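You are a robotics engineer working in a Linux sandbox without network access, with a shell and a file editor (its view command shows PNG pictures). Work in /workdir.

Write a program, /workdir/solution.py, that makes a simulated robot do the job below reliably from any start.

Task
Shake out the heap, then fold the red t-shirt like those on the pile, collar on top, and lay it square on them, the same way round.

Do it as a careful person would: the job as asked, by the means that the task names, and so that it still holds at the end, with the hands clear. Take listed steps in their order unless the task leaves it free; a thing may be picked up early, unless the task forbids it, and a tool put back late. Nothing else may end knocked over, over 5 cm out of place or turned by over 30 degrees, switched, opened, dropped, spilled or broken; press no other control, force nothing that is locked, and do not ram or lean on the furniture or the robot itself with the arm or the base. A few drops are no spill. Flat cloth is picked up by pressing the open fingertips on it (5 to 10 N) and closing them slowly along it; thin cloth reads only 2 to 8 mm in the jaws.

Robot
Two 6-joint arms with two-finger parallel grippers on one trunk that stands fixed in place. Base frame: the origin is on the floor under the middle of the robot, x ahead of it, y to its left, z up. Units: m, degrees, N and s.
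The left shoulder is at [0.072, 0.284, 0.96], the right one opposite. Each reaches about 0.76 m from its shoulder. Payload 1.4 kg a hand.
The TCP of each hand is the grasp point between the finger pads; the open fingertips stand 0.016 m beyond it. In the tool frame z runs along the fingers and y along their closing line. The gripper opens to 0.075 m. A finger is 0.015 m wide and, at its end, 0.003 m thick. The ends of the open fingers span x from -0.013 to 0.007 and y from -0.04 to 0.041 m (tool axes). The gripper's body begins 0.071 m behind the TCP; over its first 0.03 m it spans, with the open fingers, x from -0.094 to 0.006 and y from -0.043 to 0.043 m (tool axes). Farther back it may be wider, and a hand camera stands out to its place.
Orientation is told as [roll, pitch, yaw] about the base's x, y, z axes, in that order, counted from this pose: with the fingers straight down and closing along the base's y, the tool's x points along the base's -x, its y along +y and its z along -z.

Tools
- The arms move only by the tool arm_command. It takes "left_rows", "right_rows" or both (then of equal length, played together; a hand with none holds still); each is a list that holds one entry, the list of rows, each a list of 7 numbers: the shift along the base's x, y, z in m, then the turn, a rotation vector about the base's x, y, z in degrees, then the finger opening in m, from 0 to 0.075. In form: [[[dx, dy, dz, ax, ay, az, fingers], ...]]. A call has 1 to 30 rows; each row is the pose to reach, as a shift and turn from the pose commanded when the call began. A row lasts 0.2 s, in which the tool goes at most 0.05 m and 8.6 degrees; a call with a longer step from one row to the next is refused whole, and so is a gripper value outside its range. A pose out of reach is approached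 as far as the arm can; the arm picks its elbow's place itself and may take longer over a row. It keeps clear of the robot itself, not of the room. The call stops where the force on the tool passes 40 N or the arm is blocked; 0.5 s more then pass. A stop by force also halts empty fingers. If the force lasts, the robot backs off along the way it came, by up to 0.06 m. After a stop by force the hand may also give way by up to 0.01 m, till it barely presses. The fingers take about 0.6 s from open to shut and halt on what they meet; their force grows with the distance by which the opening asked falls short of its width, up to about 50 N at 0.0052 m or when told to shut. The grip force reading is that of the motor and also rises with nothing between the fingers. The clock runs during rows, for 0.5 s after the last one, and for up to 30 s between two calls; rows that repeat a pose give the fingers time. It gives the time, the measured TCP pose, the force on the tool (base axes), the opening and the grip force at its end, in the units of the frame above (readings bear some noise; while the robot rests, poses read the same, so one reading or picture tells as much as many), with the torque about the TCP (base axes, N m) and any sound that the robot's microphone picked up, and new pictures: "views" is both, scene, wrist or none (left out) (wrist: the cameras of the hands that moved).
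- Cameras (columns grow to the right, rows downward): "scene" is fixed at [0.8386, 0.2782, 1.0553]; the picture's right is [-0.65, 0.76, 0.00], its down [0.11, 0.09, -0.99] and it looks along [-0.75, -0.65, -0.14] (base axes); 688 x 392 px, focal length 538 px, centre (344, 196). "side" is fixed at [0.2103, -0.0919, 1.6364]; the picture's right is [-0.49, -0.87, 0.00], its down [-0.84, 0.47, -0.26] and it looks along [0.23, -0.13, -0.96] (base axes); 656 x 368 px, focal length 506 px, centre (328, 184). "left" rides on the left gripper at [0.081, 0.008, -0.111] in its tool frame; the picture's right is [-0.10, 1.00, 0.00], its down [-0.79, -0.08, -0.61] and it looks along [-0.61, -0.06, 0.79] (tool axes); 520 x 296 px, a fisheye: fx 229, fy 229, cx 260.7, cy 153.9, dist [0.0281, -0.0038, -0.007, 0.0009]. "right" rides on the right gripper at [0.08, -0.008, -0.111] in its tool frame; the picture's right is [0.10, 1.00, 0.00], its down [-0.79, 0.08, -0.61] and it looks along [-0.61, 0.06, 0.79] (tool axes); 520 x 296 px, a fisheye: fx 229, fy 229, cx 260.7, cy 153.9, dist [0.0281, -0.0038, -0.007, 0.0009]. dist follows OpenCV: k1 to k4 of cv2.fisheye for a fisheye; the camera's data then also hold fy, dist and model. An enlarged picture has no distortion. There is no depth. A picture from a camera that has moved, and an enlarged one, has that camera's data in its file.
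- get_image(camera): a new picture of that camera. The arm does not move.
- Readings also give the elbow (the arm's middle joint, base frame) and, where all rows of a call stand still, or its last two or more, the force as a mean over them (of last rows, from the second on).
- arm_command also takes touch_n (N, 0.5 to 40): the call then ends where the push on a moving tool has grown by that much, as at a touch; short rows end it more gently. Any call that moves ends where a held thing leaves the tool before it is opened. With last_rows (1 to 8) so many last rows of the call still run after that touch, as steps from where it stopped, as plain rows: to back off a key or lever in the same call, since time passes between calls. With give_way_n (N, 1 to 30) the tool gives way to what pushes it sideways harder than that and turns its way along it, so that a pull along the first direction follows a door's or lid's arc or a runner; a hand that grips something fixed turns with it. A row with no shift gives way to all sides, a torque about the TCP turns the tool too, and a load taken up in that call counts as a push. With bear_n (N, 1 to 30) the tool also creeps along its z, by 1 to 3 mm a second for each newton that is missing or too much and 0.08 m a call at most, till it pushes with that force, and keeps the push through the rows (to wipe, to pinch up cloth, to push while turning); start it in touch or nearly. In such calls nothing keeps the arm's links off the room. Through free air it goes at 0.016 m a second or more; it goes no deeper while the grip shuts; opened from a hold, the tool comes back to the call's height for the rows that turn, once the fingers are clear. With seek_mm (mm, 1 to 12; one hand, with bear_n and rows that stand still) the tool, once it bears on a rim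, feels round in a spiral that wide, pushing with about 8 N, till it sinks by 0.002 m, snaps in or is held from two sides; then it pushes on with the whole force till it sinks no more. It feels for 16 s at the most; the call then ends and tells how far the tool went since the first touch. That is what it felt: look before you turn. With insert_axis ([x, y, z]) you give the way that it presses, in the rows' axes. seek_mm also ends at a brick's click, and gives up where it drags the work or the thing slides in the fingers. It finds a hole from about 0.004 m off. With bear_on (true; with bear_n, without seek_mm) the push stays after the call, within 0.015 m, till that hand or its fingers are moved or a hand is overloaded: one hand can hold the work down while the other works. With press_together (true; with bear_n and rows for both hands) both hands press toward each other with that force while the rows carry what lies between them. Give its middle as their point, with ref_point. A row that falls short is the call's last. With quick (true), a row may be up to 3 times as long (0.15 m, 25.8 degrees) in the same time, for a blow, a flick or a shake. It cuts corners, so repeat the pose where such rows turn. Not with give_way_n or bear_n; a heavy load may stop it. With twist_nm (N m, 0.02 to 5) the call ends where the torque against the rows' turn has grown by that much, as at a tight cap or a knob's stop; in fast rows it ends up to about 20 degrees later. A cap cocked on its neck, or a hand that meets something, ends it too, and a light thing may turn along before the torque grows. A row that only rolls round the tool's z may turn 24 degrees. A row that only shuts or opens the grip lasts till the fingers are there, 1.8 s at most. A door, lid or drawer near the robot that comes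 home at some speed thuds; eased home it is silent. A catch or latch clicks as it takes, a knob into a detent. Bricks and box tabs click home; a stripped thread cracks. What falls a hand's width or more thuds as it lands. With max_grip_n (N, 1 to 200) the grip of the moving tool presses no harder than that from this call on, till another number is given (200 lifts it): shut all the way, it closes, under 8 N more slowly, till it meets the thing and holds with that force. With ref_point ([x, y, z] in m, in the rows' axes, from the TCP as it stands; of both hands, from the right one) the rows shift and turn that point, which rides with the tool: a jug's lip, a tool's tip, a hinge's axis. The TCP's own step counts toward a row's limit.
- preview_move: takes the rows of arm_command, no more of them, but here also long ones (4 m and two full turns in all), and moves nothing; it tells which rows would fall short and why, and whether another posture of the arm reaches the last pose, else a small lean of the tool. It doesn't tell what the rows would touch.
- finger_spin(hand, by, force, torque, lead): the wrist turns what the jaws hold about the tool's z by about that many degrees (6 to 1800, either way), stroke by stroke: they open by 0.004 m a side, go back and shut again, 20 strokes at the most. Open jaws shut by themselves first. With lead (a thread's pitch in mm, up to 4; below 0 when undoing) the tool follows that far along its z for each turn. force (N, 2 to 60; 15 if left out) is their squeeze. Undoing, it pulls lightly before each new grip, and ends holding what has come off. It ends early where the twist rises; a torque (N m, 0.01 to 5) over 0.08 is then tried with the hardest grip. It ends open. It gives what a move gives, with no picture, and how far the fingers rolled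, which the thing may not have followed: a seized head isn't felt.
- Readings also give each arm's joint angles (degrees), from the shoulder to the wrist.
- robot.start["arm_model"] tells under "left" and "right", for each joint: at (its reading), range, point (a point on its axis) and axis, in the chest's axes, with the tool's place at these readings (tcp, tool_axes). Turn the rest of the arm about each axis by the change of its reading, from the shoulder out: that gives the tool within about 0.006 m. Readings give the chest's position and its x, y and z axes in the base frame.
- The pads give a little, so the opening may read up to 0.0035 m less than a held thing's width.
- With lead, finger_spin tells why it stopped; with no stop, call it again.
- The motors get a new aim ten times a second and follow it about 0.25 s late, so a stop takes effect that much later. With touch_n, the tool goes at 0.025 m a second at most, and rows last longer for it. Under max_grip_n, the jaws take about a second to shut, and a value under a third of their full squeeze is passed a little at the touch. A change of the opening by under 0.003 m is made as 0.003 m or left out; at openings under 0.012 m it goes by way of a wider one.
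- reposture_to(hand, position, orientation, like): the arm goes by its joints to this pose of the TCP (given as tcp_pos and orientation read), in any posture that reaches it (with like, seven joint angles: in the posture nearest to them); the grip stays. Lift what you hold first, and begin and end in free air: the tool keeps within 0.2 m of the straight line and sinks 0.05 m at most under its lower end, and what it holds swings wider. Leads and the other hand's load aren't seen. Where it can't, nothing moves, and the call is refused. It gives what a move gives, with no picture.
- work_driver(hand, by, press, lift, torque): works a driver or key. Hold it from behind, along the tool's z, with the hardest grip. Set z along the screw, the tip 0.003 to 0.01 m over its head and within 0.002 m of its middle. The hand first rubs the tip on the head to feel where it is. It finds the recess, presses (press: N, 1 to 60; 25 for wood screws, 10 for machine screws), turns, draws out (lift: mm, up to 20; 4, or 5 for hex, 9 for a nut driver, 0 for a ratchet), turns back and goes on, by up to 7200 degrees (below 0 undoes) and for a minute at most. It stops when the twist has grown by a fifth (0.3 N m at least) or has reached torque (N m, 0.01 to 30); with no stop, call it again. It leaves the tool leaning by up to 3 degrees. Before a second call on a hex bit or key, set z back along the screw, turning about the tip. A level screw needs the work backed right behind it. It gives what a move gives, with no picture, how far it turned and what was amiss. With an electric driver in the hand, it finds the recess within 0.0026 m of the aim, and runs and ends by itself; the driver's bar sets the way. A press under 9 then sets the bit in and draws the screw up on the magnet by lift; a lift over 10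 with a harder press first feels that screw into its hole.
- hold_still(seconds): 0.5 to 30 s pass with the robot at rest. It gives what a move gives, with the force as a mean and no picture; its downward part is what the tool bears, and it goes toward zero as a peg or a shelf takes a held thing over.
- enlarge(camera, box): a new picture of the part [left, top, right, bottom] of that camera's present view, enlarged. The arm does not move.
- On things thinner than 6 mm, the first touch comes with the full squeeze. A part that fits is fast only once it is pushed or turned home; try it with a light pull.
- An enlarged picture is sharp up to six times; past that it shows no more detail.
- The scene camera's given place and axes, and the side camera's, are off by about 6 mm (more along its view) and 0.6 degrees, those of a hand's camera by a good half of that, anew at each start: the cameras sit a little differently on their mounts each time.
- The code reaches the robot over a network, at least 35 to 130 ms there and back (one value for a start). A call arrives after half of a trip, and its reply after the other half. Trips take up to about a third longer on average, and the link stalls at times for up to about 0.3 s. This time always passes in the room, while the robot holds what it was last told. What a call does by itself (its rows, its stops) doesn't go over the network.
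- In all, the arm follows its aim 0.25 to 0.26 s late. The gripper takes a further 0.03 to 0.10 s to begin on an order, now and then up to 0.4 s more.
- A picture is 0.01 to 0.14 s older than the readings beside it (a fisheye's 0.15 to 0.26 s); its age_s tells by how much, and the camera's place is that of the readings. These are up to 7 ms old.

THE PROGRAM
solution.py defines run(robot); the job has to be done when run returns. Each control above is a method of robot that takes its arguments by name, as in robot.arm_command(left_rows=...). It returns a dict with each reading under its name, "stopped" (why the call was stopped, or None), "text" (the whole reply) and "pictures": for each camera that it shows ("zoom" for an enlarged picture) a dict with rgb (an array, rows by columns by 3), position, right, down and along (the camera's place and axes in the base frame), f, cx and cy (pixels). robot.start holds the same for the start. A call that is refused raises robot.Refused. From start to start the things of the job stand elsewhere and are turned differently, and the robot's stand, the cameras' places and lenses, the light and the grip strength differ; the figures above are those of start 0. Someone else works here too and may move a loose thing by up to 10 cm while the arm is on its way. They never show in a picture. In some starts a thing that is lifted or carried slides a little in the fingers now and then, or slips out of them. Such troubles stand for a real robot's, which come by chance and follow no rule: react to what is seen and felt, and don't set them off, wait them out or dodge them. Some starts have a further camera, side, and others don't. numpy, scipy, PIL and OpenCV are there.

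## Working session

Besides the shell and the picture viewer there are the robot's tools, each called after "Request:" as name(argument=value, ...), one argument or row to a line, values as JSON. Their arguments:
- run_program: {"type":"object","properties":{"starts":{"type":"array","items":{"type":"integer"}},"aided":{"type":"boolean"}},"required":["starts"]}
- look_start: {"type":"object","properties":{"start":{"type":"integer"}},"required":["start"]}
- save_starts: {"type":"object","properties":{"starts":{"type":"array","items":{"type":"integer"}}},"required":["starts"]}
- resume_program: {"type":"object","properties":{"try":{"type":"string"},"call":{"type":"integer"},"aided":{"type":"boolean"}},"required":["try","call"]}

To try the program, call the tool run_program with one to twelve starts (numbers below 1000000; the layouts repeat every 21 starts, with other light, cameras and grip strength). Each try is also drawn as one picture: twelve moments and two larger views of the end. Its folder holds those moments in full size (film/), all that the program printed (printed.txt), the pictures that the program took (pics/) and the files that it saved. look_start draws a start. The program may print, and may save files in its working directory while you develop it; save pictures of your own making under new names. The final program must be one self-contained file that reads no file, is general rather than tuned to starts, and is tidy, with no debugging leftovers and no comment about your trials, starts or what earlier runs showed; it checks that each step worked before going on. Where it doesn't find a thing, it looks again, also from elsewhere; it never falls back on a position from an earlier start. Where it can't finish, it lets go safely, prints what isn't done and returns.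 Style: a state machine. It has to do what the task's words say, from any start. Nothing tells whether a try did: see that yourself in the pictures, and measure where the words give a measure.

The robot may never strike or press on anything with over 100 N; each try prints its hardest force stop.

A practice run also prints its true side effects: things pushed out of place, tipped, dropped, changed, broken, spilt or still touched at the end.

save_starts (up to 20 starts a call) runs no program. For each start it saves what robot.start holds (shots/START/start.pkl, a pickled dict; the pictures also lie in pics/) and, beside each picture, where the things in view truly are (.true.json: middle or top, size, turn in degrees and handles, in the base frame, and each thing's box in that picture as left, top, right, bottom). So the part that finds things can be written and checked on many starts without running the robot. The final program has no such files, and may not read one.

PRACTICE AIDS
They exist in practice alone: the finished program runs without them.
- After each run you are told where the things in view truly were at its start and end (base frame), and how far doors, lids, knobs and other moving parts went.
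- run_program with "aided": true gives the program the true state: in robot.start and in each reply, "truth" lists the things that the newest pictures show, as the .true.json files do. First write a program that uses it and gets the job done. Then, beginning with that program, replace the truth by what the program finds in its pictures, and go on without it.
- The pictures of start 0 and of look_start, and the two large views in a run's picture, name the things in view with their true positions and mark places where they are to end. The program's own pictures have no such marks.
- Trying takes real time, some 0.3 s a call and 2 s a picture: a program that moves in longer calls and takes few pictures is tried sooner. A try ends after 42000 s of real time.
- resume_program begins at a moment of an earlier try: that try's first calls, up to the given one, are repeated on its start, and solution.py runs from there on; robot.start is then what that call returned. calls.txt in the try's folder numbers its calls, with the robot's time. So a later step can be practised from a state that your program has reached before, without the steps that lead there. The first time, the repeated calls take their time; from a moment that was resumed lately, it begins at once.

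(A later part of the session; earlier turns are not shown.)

```bash
cd /workdir; cat src/p3_cam.py src/p4_things.py
```

```text
# ----------------------------------------------------------------- cameras

# Typical patterns of the joints' errors (degrees): they turn a hand much and shift it little.
ERROR_PATTERNS = np.vstack([[[-0.46, 1.43, -1.5, 2.4, 0.1, 0], [0.4, 0.1, 0, 0, 1.2, 0], [0, 0, 0, 0, 0, 2.3]], 0.4 * np.eye(6)])


class View:
    """A picture with its camera, which may be turned about the fingertips and shifted to correct it."""

    def __init__(self, picture, hand, reply):
        self.picture, self.rgb, self.hand, self.reply = picture, picture['rgb'], hand, reply
        self.pivot, self.joints = read_pose(reply, hand)[0], np.delete(reply[hand + '_joint angles'], 2)
        self.clear = clear_of_hand(picture, reply[hand + '_gripper_width'])
        self.correct(np.zeros(3))

    def correct(self, turn, shift=0.):
        c, R = self.picture, from_rotvec(turn)
        self.turn, self.shift = turn, shift
        self.position = self.pivot + R @ (c['position'] - self.pivot) + shift
        self.axes = R @ np.array([c['right'], c['down'], c['along']]).T
        return self

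    def _distort(self, angle):
        k, a = self.picture['dist'], angle * angle
        return 1 + a * (k[0] + a * (k[1] + a * (k[2] + a * k[3])))

    def project(self, points):
        c = self.picture
        x, y, z = np.moveaxis((np.asarray(points, float) - self.position) @ self.axes, -1, 0)
        if 'dist' in c:
            r = np.hypot(x, y) + 1e-12
            angle = np.arctan2(r, z)
            scale = angle * self._distort(np.minimum(angle, 1.4)) / r
        else:
            scale = 1 / np.maximum(z, 1e-6)
        return np.stack([c['cx'] + c['f'] * scale * x, c['cy'] + c.get('fy', c['f']) * scale * y], -1)

    def rays(self, pixels):
        c = self.picture
        x = (pixels[..., 0] - c['cx']) / c['f']
        y = (pixels[..., 1] - c['cy']) / c.get('fy', c['f'])
        z = np.ones_like(x)
        if 'dist' in c:
            angle = r = np.hypot(x, y) + 1e-12
            for _ in range(6):
                angle = r / self._distort(angle)
            z = r / np.tan(angle)
        return unit(np.stack([x, y, z], -1)) @ self.axes.T

    def on_plane(self, pixels, z):
        d = self.rays(np.asarray(pixels, float))
        return self.position + d * ((z - self.position[2]) / d[..., 2])[..., None]


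def sample(image, pixels, order=1):
    return map_coordinates(image, pixels.reshape(-1, 2).T[::-1], order=order).reshape(pixels.shape[:-1])


def clear_of_hand(picture, opening):
    """Mask of the pixels that neither the gripper nor the lens's rim covers."""
    mask = np.zeros(picture['rgb'].shape[:2], np.uint8)
    if 'dist' not in picture:
        return mask + 1
    cv2.circle(mask, (260, 154), 250, 1, -1)
    mask[:2] = mask[-2:] = 0
    for s in (-1, 1):
        finger = np.array([(-14, 108), (14, 108), (100, 215), (100, 296), (-14, 296)], float)
        finger[:, 0] = 260 + s * (finger[:, 0] + 760 * opening)
        cv2.fillPoly(mask, [finger.astype(np.int32)], 0)
    mask[212:, 130:395] = 0
    return mask


def table_colour(view):
    """The table top's colour as this camera shows it."""
    pixels = view.project(at_height(np.mgrid[0.42:0.8:0.02, -0.9:0.28:0.02].reshape(2, -1).T, TABLE_Z))
    pixels = pixels[sample(view.clear, pixels, 0) > 0].astype(int)
    colours = view.rgb[pixels[:, 1], pixels[:, 0]].astype(float)
    return np.median(colours[colours[:, 2] >= np.median(colours[:, 2])], 0) if len(colours) > 30 else None


class TableEdges:
    """The table's near edge (0) and left edge (1) as one hand-camera view shows them."""

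    INWARD = np.array([[1., 0, 0], [0, -1, 0]])

    def __init__(self, view, white):
        self.view = view
        rgb = cv2.GaussianBlur(view.rgb.astype(np.float32), (0, 0), 0.9) / white
        light = rgb.mean(2)
        likeness = light - 1.5 * (rgb.max(2) - rgb.min(2))
        self.likeness = np.minimum(likeness / np.percentile(likeness[view.clear > 0], 85), 1.2)
        self.on_table = np.clip((self.likeness - 0.5) / 0.15, 0, 1) * view.clear
        self.rays = [np.zeros((0, 3))] * 2

    def _line(self, edge, offset, span, slope, count):
        """Pixels along an edge and the pixel directions that lead onto the table."""
        along = np.linspace(*span, count)
        across = np.asarray(offset)[..., None] + np.asarray(slope)[..., None] * (along - np.mean(span))
        along = np.broadcast_to(along, across.shape)
        points = at_height(np.stack([along, across] if edge else [across, along], -1), TABLE_Z)
        pixels = self.view.project(points)
        normal = unit(np.gradient(pixels, axis=-2))[..., ::-1] * [1, -1]
        inward = self.view.project(points + 0.003 * self.INWARD[edge]) - pixels
        return pixels, normal * np.sign((normal * inward).sum(-1, keepdims=True))

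    def search(self, edge, limits, span, most_slope):
        """Find the edge among the lines within these limits; returns its offset, or None."""
        offset, slope = np.meshgrid(np.arange(*limits, 0.003), np.arange(-most_slope, most_slope, 0.008))
        pixels, inward = self._line(edge, offset, span, slope, 50)
        inner, outer = pixels + 2.5 * inward, pixels - 2.5 * inward
        step = np.clip(sample(self.likeness, inner) - sample(self.likeness, outer), 0, 0.25)
        weight = sample(self.on_table, inner) * sample(self.on_table, pixels + 10 * inward)
        strength = (step * weight * sample(self.view.clear, outer, 0)).mean(-1)
        best = np.unravel_index(strength.argmax(), strength.shape)
        if strength[best] > 0.035:
            self._trace(edge, *self._line(edge, offset[best], span, slope[best], 100))
            return offset[best]

    def _trace(self, edge, pixels, inward):
        """Keep the rays through the steepest steps close to a line."""
        s = np.arange(-4.5, 4.51, 0.5)
        across = pixels[:, None] + s[:, None] * inward[:, None]
        profile = sample(self.likeness, across)
        step = profile[:, 4:] - profile[:, :-4]
        rows, best = np.arange(len(step)), step.argmax(1).clip(1, step.shape[1] - 2)
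        a, b, c = (step[rows, best + i] for i in (-1, 0, 1))
        found = pixels + (s[2:-2][best] + 0.25 * (a - c) / np.minimum(a - 2 * b + c, -1e-6))[:, None] * inward
        good = (b > 0.06) & (b >= a) & (b >= c) & (sample(self.view.clear, across, 0).min(1) > 0)
        self.rays[edge] = self.view.rays(found[good & (sample(self.on_table, across[:, -1]) > 0.5)]) @ self.view.axes

    def misfit(self, corner):
        """How far, in pixels, the traced edges lie off those through the table's corner.

        From in front of the table, the lower edge of its top may have been traced instead of the upper one.
        """
        def off(edge, z):
            normal = unit(np.cross(at_height(corner, z) - self.view.position, np.cross(self.INWARD[edge], UP)))
            return self.rays[edge] @ self.view.axes.T @ normal * self.view.picture['f']

        upper, lower = off(0, TABLE_Z), off(0, TABLE_Z - TABLE_THICKNESS * (self.view.position[0] < corner[0]))
        return np.r_[np.where(abs(upper) < abs(lower), upper, lower), off(1, TABLE_Z)]


def robust_fit(misfits, priors, start):
    """Least squares that lets go of outliers among the misfits (pixels)."""
    x = np.array(start, float)
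    for scale in (4., 0.7):
        def errors(y):
            m = misfits(y)
            return np.r_[0.5 * np.sign(m) * np.sqrt(np.log1p((m / scale) ** 2)), priors(y)]
        x = least_squares(errors, x, max_nfev=30).x
    misfits(x)
    return x


class Eyes:
    """Takes hand-camera pictures and corrects their cameras by the table's edges."""

    def __init__(self, robot):
        self.robot = robot
        self.joint_errors = {h: np.zeros(6) for h in HANDS}
        self.weights = np.zeros(2 * len(ERROR_PATTERNS))
        self.white, self.corner, self.seen = {}, None, []

    def view(self, reply, hand):
        view = View(reply['pictures'][hand], hand, reply)
        return view.correct(*misplacement(hand, view.joints, self.joint_errors[hand]))

    def calibrate(self, reply):
        """Add this reply's pictures to those that fix the table's near left corner and the joints' errors."""
        for hand in HANDS:
            if hand in reply['pictures']:
                view = self.view(reply, hand)
                white = self.white.get(hand, table_colour(view))
                if white is not None:
                    self.white[hand] = white
                    self.seen.append(TableEdges(view, white))
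                    self._find_edges(self.seen[-1], 0.05)
        if self.corner is None:
            return False

        first_own = 2 + len(self.weights)

        def misfits(x):
            self.weights = x[2:first_own]
            self.joint_errors.update(zip(HANDS, self.weights.reshape(2, -1) @ ERROR_PATTERNS))
            for edges, own in zip(self.seen, x[first_own:].reshape(-1, 6)):
                view = edges.view
                turn, shift = misplacement(view.hand, view.joints, self.joint_errors[view.hand])
                view.correct(turn + 0.5 * own[:3], shift + 0.0025 * own[3:])
            return np.concatenate([edges.misfit(self.corner + x[:2] / 1000) for edges in self.seen])

        x = robust_fit(misfits, lambda x: x[2:], np.r_[0, 0, self.weights, np.zeros(6 * len(self.seen))])
        self.corner = self.corner + x[:2] / 1000
        return True

    def _find_edges(self, edges, doubt):
        y = edges.view.position[1]
        half = 1.6 * (edges.view.position[2] - TABLE_Z)
        span = max(y - half, -0.95), min(y + half, 0.28)
        if self.corner is None:
            near = edges.search(0, (0.12, 0.55), span, 0.16)
            left = near and edges.search(1, (0.15, 0.6), (near + 0.04, near + 0.45), 0.16)
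            self.corner = np.array([near, left]) if left else None
        else:
            near, left = self.corner
            doubt_left = doubt * (1 + 2 * abs(left - y))
            edges.search(0, (near - doubt, near + doubt), span, 3 * doubt)
            edges.search(1, (left - doubt_left, left + doubt_left), (near + 0.02, near + min(half, 0.55)), 3 * doubt)

    def survey(self, reply, hand):
        """A view from afar, set right by the table's edges in it."""
        view = self.view(reply, hand)
        edges, turn, shift = TableEdges(view, self.white[hand]), view.turn, view.shift
        self._find_edges(edges, 0.03)

        def misfits(x):
            view.correct(turn + x[:3], shift + x[3:] / 1000)
            return edges.misfit(self.corner)

        robust_fit(misfits, lambda x: x / [0.8, 0.8, 0.8, 3, 3, 3], np.zeros(6))
        return view

    def enlarged(self, view, points):
        """A sharper picture of these points from the camera that took the view."""
        pixels = view.project(points)
        size = view.rgb.shape[1::-1]
        low = np.clip(pixels.min(0), 0, np.subtract(size, 24))
        high = np.clip(pixels.max(0), low + 24, size)
        picture = self.robot.enlarge(camera=view.hand, box=[int(v) for v in (*low, *high)])['pictures']['zoom']
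        return View(picture, view.hand, view.reply).correct(view.turn, view.shift)

    def top(self, view, z, box=None, cell=0.002):
        near, left = self.corner
        return TopView(view, self.white[view.hand], z, box or (near - 0.08, near + 0.78, left - 1.38, left + 0.04), cell)


class TopView:
    """A picture redrawn as a map of the plane at height z: rows run along x, columns along y."""

    def __init__(self, view, white, z, box, cell):
        self.view, self.z, self.cell, self.origin = view, z, cell, np.array([box[0], box[2]])
        self.points = np.moveaxis(np.mgrid[box[0]:box[1]:cell, box[2]:box[3]:cell], 0, -1)
        pixels = view.project(at_height(self.points, z)).astype(np.float32)
        self.rgb = (cv2.remap(view.rgb, pixels, None, cv2.INTER_CUBIC) + 3.) / (white + 3)
        self.clear = cv2.remap(view.clear, pixels, None, cv2.INTER_NEAREST) > 0
        r, g, b = np.moveaxis(np.log(cv2.GaussianBlur(self.rgb, (0, 0), 1.)), -1, 0)
        self.hue, self.chroma = np.degrees(np.arctan2(g - b, r - g)), np.hypot(g - b, r - g)

    def coloured(self, hues, chroma):
        mask = (self.hue > hues[0]) & (self.hue < hues[1]) & (self.chroma > chroma) & (self.rgb.max(2) > 0.15)
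        return cv2.morphologyEx((mask & self.clear).astype(np.uint8), cv2.MORPH_OPEN, np.ones((3, 3), np.uint8))

    def outline(self, mask):
        """The outline of the largest patch, as points on the table, and its area."""
        contours = cv2.findContours(mask, cv2.RETR_EXTERNAL, cv2.CHAIN_APPROX_NONE)[0]
        if not contours:
            return np.zeros((0, 2)), 0.
        contour = max(contours, key=cv2.contourArea)
        return self.origin + contour[:, 0, ::-1] * self.cell, cv2.contourArea(contour) * self.cell ** 2

    def in_sight(self, points):
        """Which of the points lie well within what the camera sees."""
        return self.value(cv2.erode(self.clear.astype(np.uint8), np.ones((5, 5))), points, 0) > 0

    def value(self, image, points, order=1):
        return sample(image, ((points - self.origin) / self.cell)[..., ::-1], order)


# ---------------------------------------------------------- tray and pile

RED = (-15, 30), 0.33
CARDBOARD = (34, 63), 0.17
TRAY_HEIGHT = 0.055
PILE_HEIGHT, SHIRT_HEIGHT = 0.042, 0.02
PILE_TOP = TABLE_Z + PILE_HEIGHT


class Box(Frame):
    """A rectangle on the table; `half` holds half its length (along u) and half its width."""

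    def __init__(self, x, y, angle, half):
        super().__init__(x, y, angle)
        self.half = np.array(half, float)

    def corners(self):
        return self.world(self.half * [(-1, -1), (1, -1), (1, 1), (-1, 1)])

    def turned_to(self, angle):
        """The same rectangle, described by the one of its four headings nearest to angle."""
        quarters = int(np.round(wrap(angle - self.angle) / 90))
        return Box(*self.origin, wrap(self.angle + 90 * quarters), self.half[::-1] if quarters % 2 else self.half)

    def lengthwise(self, angle):
        """The same rectangle, headed along its longer side and within a right angle of angle."""
        longer = self.angle + (90 if self.half[1] > self.half[0] else 0)
        return self.turned_to(angle + wrap(longer - angle, 180))

    def gap(self, places, half):
        """The clearance to rectangles of this half size at these places (rows of x, y, angle)."""
        offset, angle = self.local(places[..., :2]), places[..., 2] - self.angle
        c, s = abs(np.cos(np.radians(angle)))[..., None], abs(np.sin(np.radians(angle)))[..., None]
        along_own = abs(offset) - self.half - c * half - s * half[::-1]
        along_theirs = abs(turned(offset, -angle)) - half - c * self.half - s * self.half[::-1]
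        return np.maximum(along_own, along_theirs).max(-1)


def outside(polygon, points):
    """Signed distance of points from a convex, anticlockwise polygon."""
    normals = unit(np.roll(polygon, -1, 0) - polygon)[:, ::-1] * [1, -1]
    return ((points[:, None] - polygon) * normals).sum(-1).max(1)


def fit_box(top, mask, depth, tolerance):
    """The upright box, with its top in the map's plane, that has the mask's outline; None if there is none."""
    outline, area = top.outline(cv2.morphologyEx(mask, cv2.MORPH_CLOSE, np.ones((5, 5), np.uint8)))
    if area < 0.02:
        return None
    (x, y), size, angle = cv2.minAreaRect(outline.astype(np.float32))
    seen = top.in_sight(outline)
    if seen.mean() < 0.85:
        return None
    eye = top.view.position
    shrink = (eye[2] - top.z) / (eye[2] - top.z + depth)

    def errors(p):
        rim = Box(*p[:3], p[3:]).corners()
        hull = np.vstack([rim, eye[:2] + (rim - eye[:2]) * shrink])
        return outside(hull[cv2.convexHull(hull.astype(np.float32), returnPoints=False)[:, 0]], outline[seen][::2])

    fit = least_squares(errors, [x, y, angle, size[0] / 2, size[1] / 2], loss='cauchy', f_scale=0.003,
                        x_scale=[1, 1, 400, 1, 1])
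    return Box(*fit.x[:3], fit.x[3:]) if np.percentile(abs(fit.fun), 70) < tolerance and min(fit.x[3:]) > 0.06 else None


def find_tray(eyes, view):
    top = eyes.top(view, TABLE_Z + TRAY_HEIGHT)
    return fit_box(top, top.coloured(*CARDBOARD), TRAY_HEIGHT, 0.005)


def pile_mask(top):
    """Cloth that is neither red nor the colour of cardboard."""
    return top.coloured((65, 181), 0.25) | top.coloured((-181, -60), 0.2)


def find_pile(eyes, view):
    top = eyes.top(view, PILE_TOP - 0.005)
    return fit_box(top, pile_mask(top), PILE_HEIGHT - 0.01, 0.008)


def find_stack(eyes, view):
    """The pile with the red shirt on it."""
    top = eyes.top(view, PILE_TOP + SHIRT_HEIGHT / 2)
    return fit_box(top, pile_mask(top) | top.coloured(*RED), PILE_HEIGHT + SHIRT_HEIGHT / 2 - 0.005, 0.012)


def find_parcel(top):
    """The folded red shirt, in a map at the height of its top."""
    return fit_box(top, top.coloured(*RED), SHIRT_HEIGHT / 2, 0.012)


def neckline(eyes, view, neck, z):
    """How clearly the round seam of a collar's front stands out from the cloth's grain.

    The frame `neck` lies in the middle of the shirt's upper edge and heads away from its body.
    """
    zoom = eyes.enlarged(view, at_height(neck.world([(0.01, -0.08), (0.01, 0.08), (-0.11, -0.08), (-0.11, 0.08)]), z))
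    x, y = neck.origin
    top = eyes.top(zoom, z, (x - 0.15, x + 0.15, y - 0.15, y + 0.15), 0.0005)
    shade = np.log(top.rgb.mean(2)).astype(np.float32)
    seams = cv2.GaussianBlur(shade, (0, 0), 7) - cv2.GaussianBlur(shade, (0, 0), 2)
    u, v, radius = (a[..., None] for a in np.mgrid[-0.085:-0.045:0.001, -0.014:0.0141:0.002, 0.045:0.066:0.005])
    around = np.radians(np.linspace(-55, 55, 60))

    def darkness(bend):
        rise = 1 - np.cos(around)
        arcs = np.stack([u + radius * (rise if bend > 0 else rise.max() - rise), v + radius * np.sin(around)], -1)
        return np.percentile(top.value(seams, neck.world(arcs)), 35, axis=-1)

    like_a_collar, the_other_way = darkness(1), darkness(-1)
    return (like_a_collar.max() - the_other_way.mean()) / the_other_way.std()
```

```bash
cd /workdir; cat src/p5_shirt.py src/p7_slide.py
```

```text
# ------------------------------------------------------ the shirt's shape
#
# The shirt's frame lies in the middle of its hem and heads for its collar.

HALF_WIDTH, LENGTH, ARMPIT = 0.16, 0.425, 0.26
CLOTH_Z = TABLE_Z + 0.006
FOLD_LINE, PARCEL_LENGTH = 0.091, 0.22
FARTHEST_HOLD = 0.71


class Cloth:
    """The outline of the red cloth, whose edges lie at height z."""

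    def __init__(self, eyes, view, z=CLOTH_Z):
        self.eyes, self.view = eyes, view
        self.top = top = eyes.top(view, z)
        self.outline, self.area = top.outline(top.coloured(*RED))
        mask = np.zeros(top.clear.shape, np.uint8)
        if self.area:
            cv2.fillPoly(mask, [np.round((self.outline - top.origin) / top.cell)[:, ::-1].astype(np.int32)], 1)
        self.points = top.points[mask > 0]
        self.middle = self.points.mean(0) if self.area else None
        inner, outer = (cv2.distanceTransform(m, cv2.DIST_L2, 5) for m in (mask, 1 - mask))
        self._depth = (inner - outer) * top.cell

    def depth(self, points):
        """How far inside the outline the points lie; negative outside."""
        return self.top.value(self._depth + 1, points) - 1

    def offset(self, reply, hand, point):
        """How far the cloth round this point lies from where it was seen from afar.

        A camera that looks at it at a slant tells only how far it lies to the side.
        """
        (x, y), view = point[:2], self.eyes.view(reply, hand)
        close = self.eyes.top(view, self.top.z, (x - 0.05, x + 0.05, y - 0.05, y + 0.05))
        red, distance = close.coloured(*RED) > 0, np.linalg.norm(close.points - (x, y), axis=-1)
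        known = close.clear & (distance < 0.05) & (red | (close.rgb.max(2) > 0.35))
        if known.sum() < 300:
            return np.zeros(2)
        shifts = np.mgrid[-0.046:0.047:0.002, -0.046:0.047:0.002].reshape(2, -1).T
        depth = self.depth(close.points[known] - shifts[:, None])
        wrong = np.clip(np.where(red[known], -depth, depth) / 0.004 + 0.5, 0, 1)
        misfit = np.average(wrong, 1, np.exp(-(distance[known] / 0.04) ** 2))
        best = (misfit + 50 * (shifts ** 2).sum(1)).argmin()
        sight = unit(view.position - point)
        ahead, doubt = unit(sight[:2]), np.interp(sight[2], [0.65, 0.8], [1, 0.1])
        shift = shifts[best] - doubt * (shifts[best] @ ahead) * ahead
        if misfit[best] > 0.2 or np.linalg.norm(shift) > 0.04:
            raise Trouble('the shirt is not where it was seen')
        return shift

    def tip(self, direction, near=None, within=0.06):
        """The outline's outermost point in this direction, if so wished of those near a point."""
        ahead = self.outline @ towards(direction)
        if near is not None:
            ahead = ahead - 2 * np.maximum(np.linalg.norm(self.outline - near, axis=1) - within, 0)
        return self.outline[ahead.argmax()]

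    def inside(self, tip, inset):
        """The point that lies this far into the cloth from a tip."""
        return tip + inset * unit(self.points[np.linalg.norm(self.points - tip, axis=1) < 0.035].mean(0) - tip)

    def tips(self):
        return np.unique([self.tip(direction) for direction in range(0, 360, 10)], axis=0)

    def far_ends(self):
        """Pairs of tips, each with the left one first; those that lie farthest apart come first."""
        tips = sorted(self.tips(), key=lambda tip: tip[1])
        return sorted(((a, b) for i, a in enumerate(tips) for b in tips[:i]), key=lambda ends: -np.linalg.norm(ends[0] - ends[1]))

    def hem(self):
        """The two tips most like the ends of a hem on the near side, and how like (0 to 1)."""
        best = None, 0.
        for a, b in self.far_ends():
            up = unit(turned(b - a, 90))
            if 1.45 * HALF_WIDTH < np.linalg.norm(b - a) < 2.15 * HALF_WIDTH and abs(heading(up)) < 30 and up @ (self.middle - a) > 0:
                edges = np.vstack([np.linspace(a, b, 20), np.linspace(a, a + 0.12 * up, 10), np.linspace(b, b + 0.12 * up, 10)])
                likeness = np.exp(-(self.depth(edges) / 0.018) ** 2).mean()
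                best = max(best, ((a, b), likeness), key=lambda pair: pair[1])
        return best

    def sleeve_tips(self):
        """The outermost points, left and right, of the far half, as far as the hands reach it."""
        x = self.outline[:, 0]
        points = self.outline[(x >= min(self.middle[0], 0.6)) & (x < 0.67)]
        return [points[(points @ towards(70 * s)).argmax()] for s in (1, -1)] if len(points) else self.far_ends()[0]

    def sleeve_tips_askew(self):
        """After it hung by a sleeve and a corner of the hem: that sleeve, which is the end farther from the other sleeve, and the other."""
        ends, nearest = self.far_ends()[0], self.tip(180)
        return sorted([nearest, max(ends, key=lambda end: np.linalg.norm(end - nearest))], key=lambda tip: -tip[1])

    def body(self, guess, half):
        """The frame and half width that fit the hem and the sides below the sleeves."""
        points = self.outline[guess.local(self.outline)[:, 0] < ARMPIT - 0.04]
        if len(points) < 50:
            raise Trouble('the shirt is not where it was laid')

        def errors(x):
            u, v = Frame(*x[:3]).local(points).T
            return np.maximum(-u, abs(v) - x[3])

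        x = least_squares(errors, [*guess.place, half], loss='cauchy', f_scale=0.004, x_scale=[1, 1, 300, 1]).x
        return Frame(*x[:3]), x[3]

    def follow(self, frame, side):
        """The shirt's frame again, by the hem, the collar and the side that is still spread out."""
        u, v = frame.local(self.outline).T
        hem, edge = (u < 0.03) & (abs(v) < 0.06), (u > 0.06) & (u < ARMPIT - 0.04) & (side * v > FOLD_LINE + 0.03)
        if min(hem.sum(), edge.sum()) >= 10:
            frame = frame.moved([np.median(u[hem]), np.polyfit(u[edge], v[edge], 1)[1] - side * HALF_WIDTH])
        return self.headed_for_neck(frame)

    def headed_for_neck(self, frame):
        return Frame(*frame.origin, heading(self.neck(frame).origin - frame.origin))

    def neck(self, frame):
        """The middle of the collar's edge, between its two tips, as a frame that heads like the shirt's."""
        ends = [self.tip(frame.angle + 15 * s, frame.world([LENGTH + 0.01, 0.052 * s]), 0.03) for s in (1, -1)]
        return Frame(*np.mean(ends, 0), frame.angle).moved([-0.012, 0])

    def extent(self, frame, side, low, high):
        """How far the cloth reaches to this side (1 left, -1 right) between two levels above the hem."""
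        u, v = frame.local(self.outline).T
        return np.max(side * v[(u > low) & (u < high)], initial=-1.)

    def sleeve_hold(self, frame, side):
        """Where to take a sleeve, in the shirt's frame and mirrored to its left."""
        u, v = frame.local(self.points).T
        sleeve = (u > ARMPIT - 0.04) & (u < max(FARTHEST_HOLD - frame.origin[0], ARMPIT + 0.03))
        outer = sleeve & (side * v > (side * v[sleeve]).max() - 0.03)
        return np.array([u[outer].mean(), side * v[outer].mean()])

    def hem_corner(self, frame, side):
        """Where the hem and a side meet, in the shirt's frame and mirrored to its left."""
        u, v = frame.local(self.outline).T
        v = side * v
        close = (u < 0.1) & (v > HALF_WIDTH - 0.06)
        if close.sum() < 20:
            raise Trouble('a corner of the hem is not to be seen')
        return np.array([np.percentile(u[close], 10), np.percentile(v[close & (u < u[close].min() + 0.05)], 85)])

    def flaw_of_side(self, frame, side):
        """What keeps this side from lying spread out, or None."""
        if self.extent(frame, side, ARMPIT - 0.03, LENGTH) < HALF_WIDTH - 0.012:
            return 'a sleeve is turned in'
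        if self.depth(frame.world([LENGTH - 0.05, side * 0.11])) < 0:
            return 'a shoulder is turned in'
        edge = frame.world([(u, side * HALF_WIDTH) for u in np.arange(0.04, 0.21, 0.02)])
        if self.depth(edge).min() < -0.02 or self.depth(frame.world([0, side * HALF_WIDTH])) < -0.035:
            return 'a side is turned in'

    def flaw_of_fold(self, frame, side):
        """What is wrong with this side, which has been turned over, or None."""
        widths = [self.extent(frame, side, u, u + 0.06) for u in np.arange(0.02, 0.36, 0.06)]
        if max(widths) > FOLD_LINE + 0.028 or min(widths) < FOLD_LINE - 0.03:
            return 'a side is not folded straight'

    def flaw(self, frame, half):
        """What keeps the shirt from lying spread out, or None."""
        u, v = frame.local(self.neck(frame).origin)
        if half < HALF_WIDTH - 0.009 or u < LENGTH - 0.04:
            return 'it lies in creases'
        if abs(v) > 0.03:
            return 'it lies askew'
        return self.flaw_of_side(frame, 1) or self.flaw_of_side(frame, -1)


def find_cloth(eyes, view):
    cloth = Cloth(eyes, view)
    return cloth if cloth.area > 0.008 else None


# ------------------------------------------------ sliding the tray and pile
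#
# The pile lies where only the right hand reaches, and only two hands can lay the shirt neatly. So the pile is
# towed in by a fingertip on its top and, once the shirt lies on it, pushed back by two fingertips at its side.
# Either way it runs on an arc whose curvature grows with the distance between its middle and the line of force.
# Places are rows of (x, y, angle).

SHOULDER = BASE['right'][:2]
TOWED_RADIUS, PUSHED_RADIUS = 0.112, 0.095
TOW_AREA = np.array([0.072, 0.053])
PUSH_REACH = (([20, 40, 60, 80, 94, 98], [0.675, 0.65, 0.605, 0.545, 0.51, 0]),
              ([58, 62, 80, 100, 120, 140, 160], [0, 0.59, 0.54, 0.485, 0.44, 0.405, 0.38]))
TRAY_STOPOVER = Frame(0.56, 0.07, 80)


def wall_pose(wall, above=0.):
    return at_height(wall.origin, TABLE_Z + 0.042 + above), tool(wall.angle, 46)


def tray_grip(tray, goal):
    """A hand and a place on the tray's walls that it reaches both before and after the slide, or None."""
    length, width = tray.half
    holds = [((-length + 0.045, width - 0.002), 0), ((-length + 0.025, width - 0.002), 0), ((length - 0.045, width - 0.002), 180),
             ((-length + 0.002, width - 0.045), -90), ((length - 0.002, width - 0.045), -90)]
    for hand in ('right', 'left'):
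        for hold in holds:
            poses = [wall_pose(place.moved(*hold), above) for place in (tray, goal) for above in (0, 0.08)]
            if all(slack(hand, p + 0.006 * unit(BASE[hand] - p), R) > 1 and trunk_gap(p, R) > 0 for p, R in poses):
                return hand, hold


def slide_tray(arms, tray, goal):
    """Pinch the tray's wall and slide it to the goal or, if no grip allows that, to a stopover; returns where to."""
    goal = goal if tray_grip(tray, goal) else TRAY_STOPOVER
    if not tray_grip(tray, goal):
        raise Trouble('the tray is out of reach')
    hand, hold = tray_grip(tray, goal)
    start, end = tray.moved(*hold), goal.moved(*hold)

    def at(wall, above=0.):
        return {hand: wall_pose(wall, above)}

    path = arms.path(hand).fingers(0.06).to(at(start, 0.08), by_joints=True).to(at(start), step=0.02)
    path.fingers(0.).wait(1).run(max_grip_n=15)
    if not arms.holds(hand):
        raise Trouble("the fingers missed the tray's wall")
    if hand == 'right' and np.linalg.norm(end.origin - start.origin) > 0.2:
        azimuth = 0.7 * max(heading(wall.origin - SHOULDER) for wall in (start, end))
        reach = max(np.linalg.norm(wall.origin - SHOULDER) for wall in (start, end)) - 0.04
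        path.to(at(Frame(*SHOULDER + reach * towards(azimuth), azimuth + 25), 0.002), step=0.03, turn=6)
    path.to(at(end, 0.002), step=0.03, turn=6).wait(1).run()
    let_go(path, [hand], 0.04).to(at(end, 0.08), step=0.03).run(max_grip_n=200)
    return Box(*goal.place, tray.half)


def on_arc(start, end, share):
    """The place after this share of the arc from start to end."""
    turn = end[..., 2] - start[..., 2]
    scale = share * np.sinc(share * turn / 360) / np.sinc(turn / 360)
    chord = turned(end[..., :2] - start[..., :2], (share - 1) * turn / 2) * scale[..., None]
    return start + np.concatenate([chord, share * turn[..., None]], -1)


def course_of(start, end):
    """The way that the pile's middle goes along the arc, in the pile's own axes, and its turn in radians."""
    turn = end[..., 2] - start[..., 2]
    return turned(end[..., :2] - start[..., :2], -start[..., 2] - turn / 2) / np.sinc(turn / 360)[..., None], np.radians(turn)


def tow_holds(start, end, half):
    """Where on the pile to press for each arc, and a cost that is infinite where it can't be done."""
    course, turn = course_of(start, end)
    length = np.linalg.norm(course, axis=-1) + 1e-9
    course = course / length[..., None]
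    ahead = np.linspace(-0.06, 0.08, 8)[:, None]
    holds = ahead[..., None] * course + (TOWED_RADIUS ** 2 * turn / length)[..., None] * course[..., ::-1] * [1, -1]
    costs = np.where((abs(holds) < TOW_AREA).all(-1), length * (2 + 40 * np.maximum(0.03 - ahead, 0)), np.inf)
    for share in (0, 0.5, 1):
        place = on_arc(start, end, share)
        point = place[..., :2] + turned(holds, place[..., 2])
        reach = np.linalg.norm(point - SHOULDER, axis=-1)
        costs += np.where((point[..., 0] > 0.28) & (reach < 0.675), 4 * np.maximum(reach - 0.58, 0), np.inf)
    best = costs.argmin(0), np.arange(len(turn))
    return holds[best], costs[best]


def push_holds(start, end, half):
    """For each arc: where on the pile's side to push, heading which way and with which roll of the hand; and the cost."""
    course, turn = course_of(start, end)
    face = np.round(heading(course) / 90)
    ahead, aside = (turned(course, -90 * face) + 1e-9).T
    depth, width = np.where(face % 2, half[1], half[0]), np.where(face % 2, half[0], half[1])
    line = -(PUSHED_RADIUS ** 2 * turn + depth * aside) / ahead
    offset = np.clip(line, 0.058 - width, width - 0.058)
    hold = turned(np.column_stack([-depth, offset]), 90 * face)
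    slant, beside = abs(aside / ahead) / 0.45, abs(line - offset) / 0.025
    costs = np.where((slant < 1) & (beside < 1), 2 * ahead + 0.5 * slant ** 4 + 0.5 * beside ** 4, np.inf) + [[0], [0.3]]
    for share in (0, 0.5, 1):
        place = on_arc(start, end, share)
        point, direction = place[:, :2] + turned(hold, place[:, 2]), place[:, 2] + 90 * face
        across_arm = abs(wrap(direction - heading(point - SHOULDER)))
        spare = np.array([np.interp(across_arm, *reach) for reach in PUSH_REACH]) - np.linalg.norm(point - SHOULDER, axis=-1)
        behind = point[:, 0] - (0.16 if share else 0.19) * np.cos(np.radians(direction))
        costs += np.where((spare > 0) & (behind > TRUNK_FRONT + 0.02), 5 * np.maximum(0.03 - spare, 0), np.inf)
    return np.column_stack([hold, 90 * face, 180 * costs.argmin(0)]), costs.min(0)


def plan_slide(pile, goal, tolerance, holds_for, allowed):
    """The first arc, as (hold, end), of the cheapest way to the goal; None if it is best to stay.

    Random arcs are added backwards from the goal; of the places they start at, the best in each neighbourhood is kept.
    """
    def arcs(starts, ends):
        holds, costs = holds_for(starts, ends, pile.half)
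        free = allowed(on_arc(starts, ends, 0.33)) & allowed(on_arc(starts, ends, 0.67)) & allowed(ends)
        length, turn = np.linalg.norm((ends - starts)[:, :2], axis=1), abs(ends - starts)[:, 2]
        return holds, np.where(free & (length < 0.3) & (turn < 100), 1 + costs, np.inf)

    def off_goal(places):
        off = places - goal
        return ((off[..., :2] / tolerance[:2]) ** 2).sum(-1) + (wrap(off[..., 2]) / tolerance[2]) ** 2

    random = np.random.default_rng(0)
    close = goal + random.normal(size=(1500, 3)) * tolerance * random.uniform(0, 2, (1500, 1))
    places, to_go = close, off_goal(close)
    for _ in range(5):
        parents = random.integers(len(places), size=20000)
        length = random.uniform(0.02, 0.3, len(parents))
        turn = random.uniform(-1, 1, len(parents)) * np.minimum(750 * length, 100)
        starts = places[parents] + np.column_stack([length[:, None] * towards(random.uniform(0, 360, len(parents))), turn])
        places, to_go = np.vstack([places, starts]), np.r_[to_go, to_go[parents] + arcs(starts, places[parents])[1]]
        order = np.argsort(to_go)[:np.isfinite(to_go).sum()]
        cells = np.round(places[order] / [0.02, 0.02, 10]) @ [1e6, 1e3, 1]
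        keep = order[np.unique(cells, return_index=True)[1]]
        places, to_go = places[keep], to_go[keep]
    ends, to_go = np.vstack([close, places]), np.r_[off_goal(close), to_go]
    ends[:, 2] = pile.angle + wrap(ends[:, 2] - pile.angle)
    holds, costs = arcs(np.broadcast_to(pile.place, ends.shape), ends)
    best = (costs + to_go).argmin()
    return (holds[best], ends[best]) if costs[best] + to_go[best] < off_goal(pile.place) else None


def tow(arms, hold, start, end):
    """Press on the pile at `hold` and lead it along the arc, turning the fingers with it."""
    places = [on_arc(start, end, share) for share in np.linspace(0, 1, 7)]
    points = [Frame(*place).world(hold) for place in places]
    spin = np.array([place[2] - heading(point - SHOULDER) for place, point in zip(places, points)])

    def at(i, above=None):
        outward = points[i] - SHOULDER
        depth = np.interp(np.linalg.norm(outward), [0.25, 0.33, 0.48, 0.62], [0.012, 0.018, 0.027, 0.038])
        for lean in range(10, 60, 2):
            R = tool(heading(outward), lean, np.clip(spin[i] - spin[3], -60, 60))
            p = at_height(points[i], PILE_TOP) - FINGERTIP * R[:, 2]
            if slack('right', p - depth * UP, R) > 4:
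                break
        return {'right': (p + (-depth if above is None else above) * UP, R)}

    path = arms.path('right').fingers(0.)
    path.to(at(0, 0.08), by_joints=True).to(at(0, 0.012), step=0.025).to(at(0), step=0.015).wait(1)
    for i in range(1, len(points)):
        path.to(at(i), step=0.03)
    path.wait(1).to(at(-1, 0.02), step=0.02).to(at(-1, 0.08)).run()


def push(arms, hold, start, end):
    """Push the pile's lowest shirt with both open fingertips along the arc."""
    leans = range(30, 13, -2) if hold[3] else sorted(range(18, 47, 2), key=lambda lean: abs(lean - 38))

    def at(share, back=0., above=0.):
        contact = Frame(*on_arc(start, end, share)).moved(hold[:2], hold[2])
        tips = at_height(contact.world([-back - (0.006 if hold[3] else 0.01), 0]), TABLE_Z + 0.009 + above)
        poses = [(tips - FINGERTIP * R[:, 2], R) for R in (tool(contact.angle, lean, hold[3]) for lean in leans)]
        return {'right': next((pose for pose in poses if slack('right', *pose) > 3), poses[0])}

    path = arms.path('right').fingers(0.075)
    path.to(at(0, 0.035, 0.12), by_joints=True).to(at(0, 0.035, 0.03), step=0.035).to(at(0, 0.035), step=0.015).run()
    path.to(at(0), step=0.02).run()
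    for share in np.linspace(0, 1, 7)[1:]:
        path.to(at(share, -0.005 * share), step=0.025, turn=6)
    path.to(at(1, 0.03, 0.01), step=0.025).to(at(1, 0.04, 0.12)).run()
```

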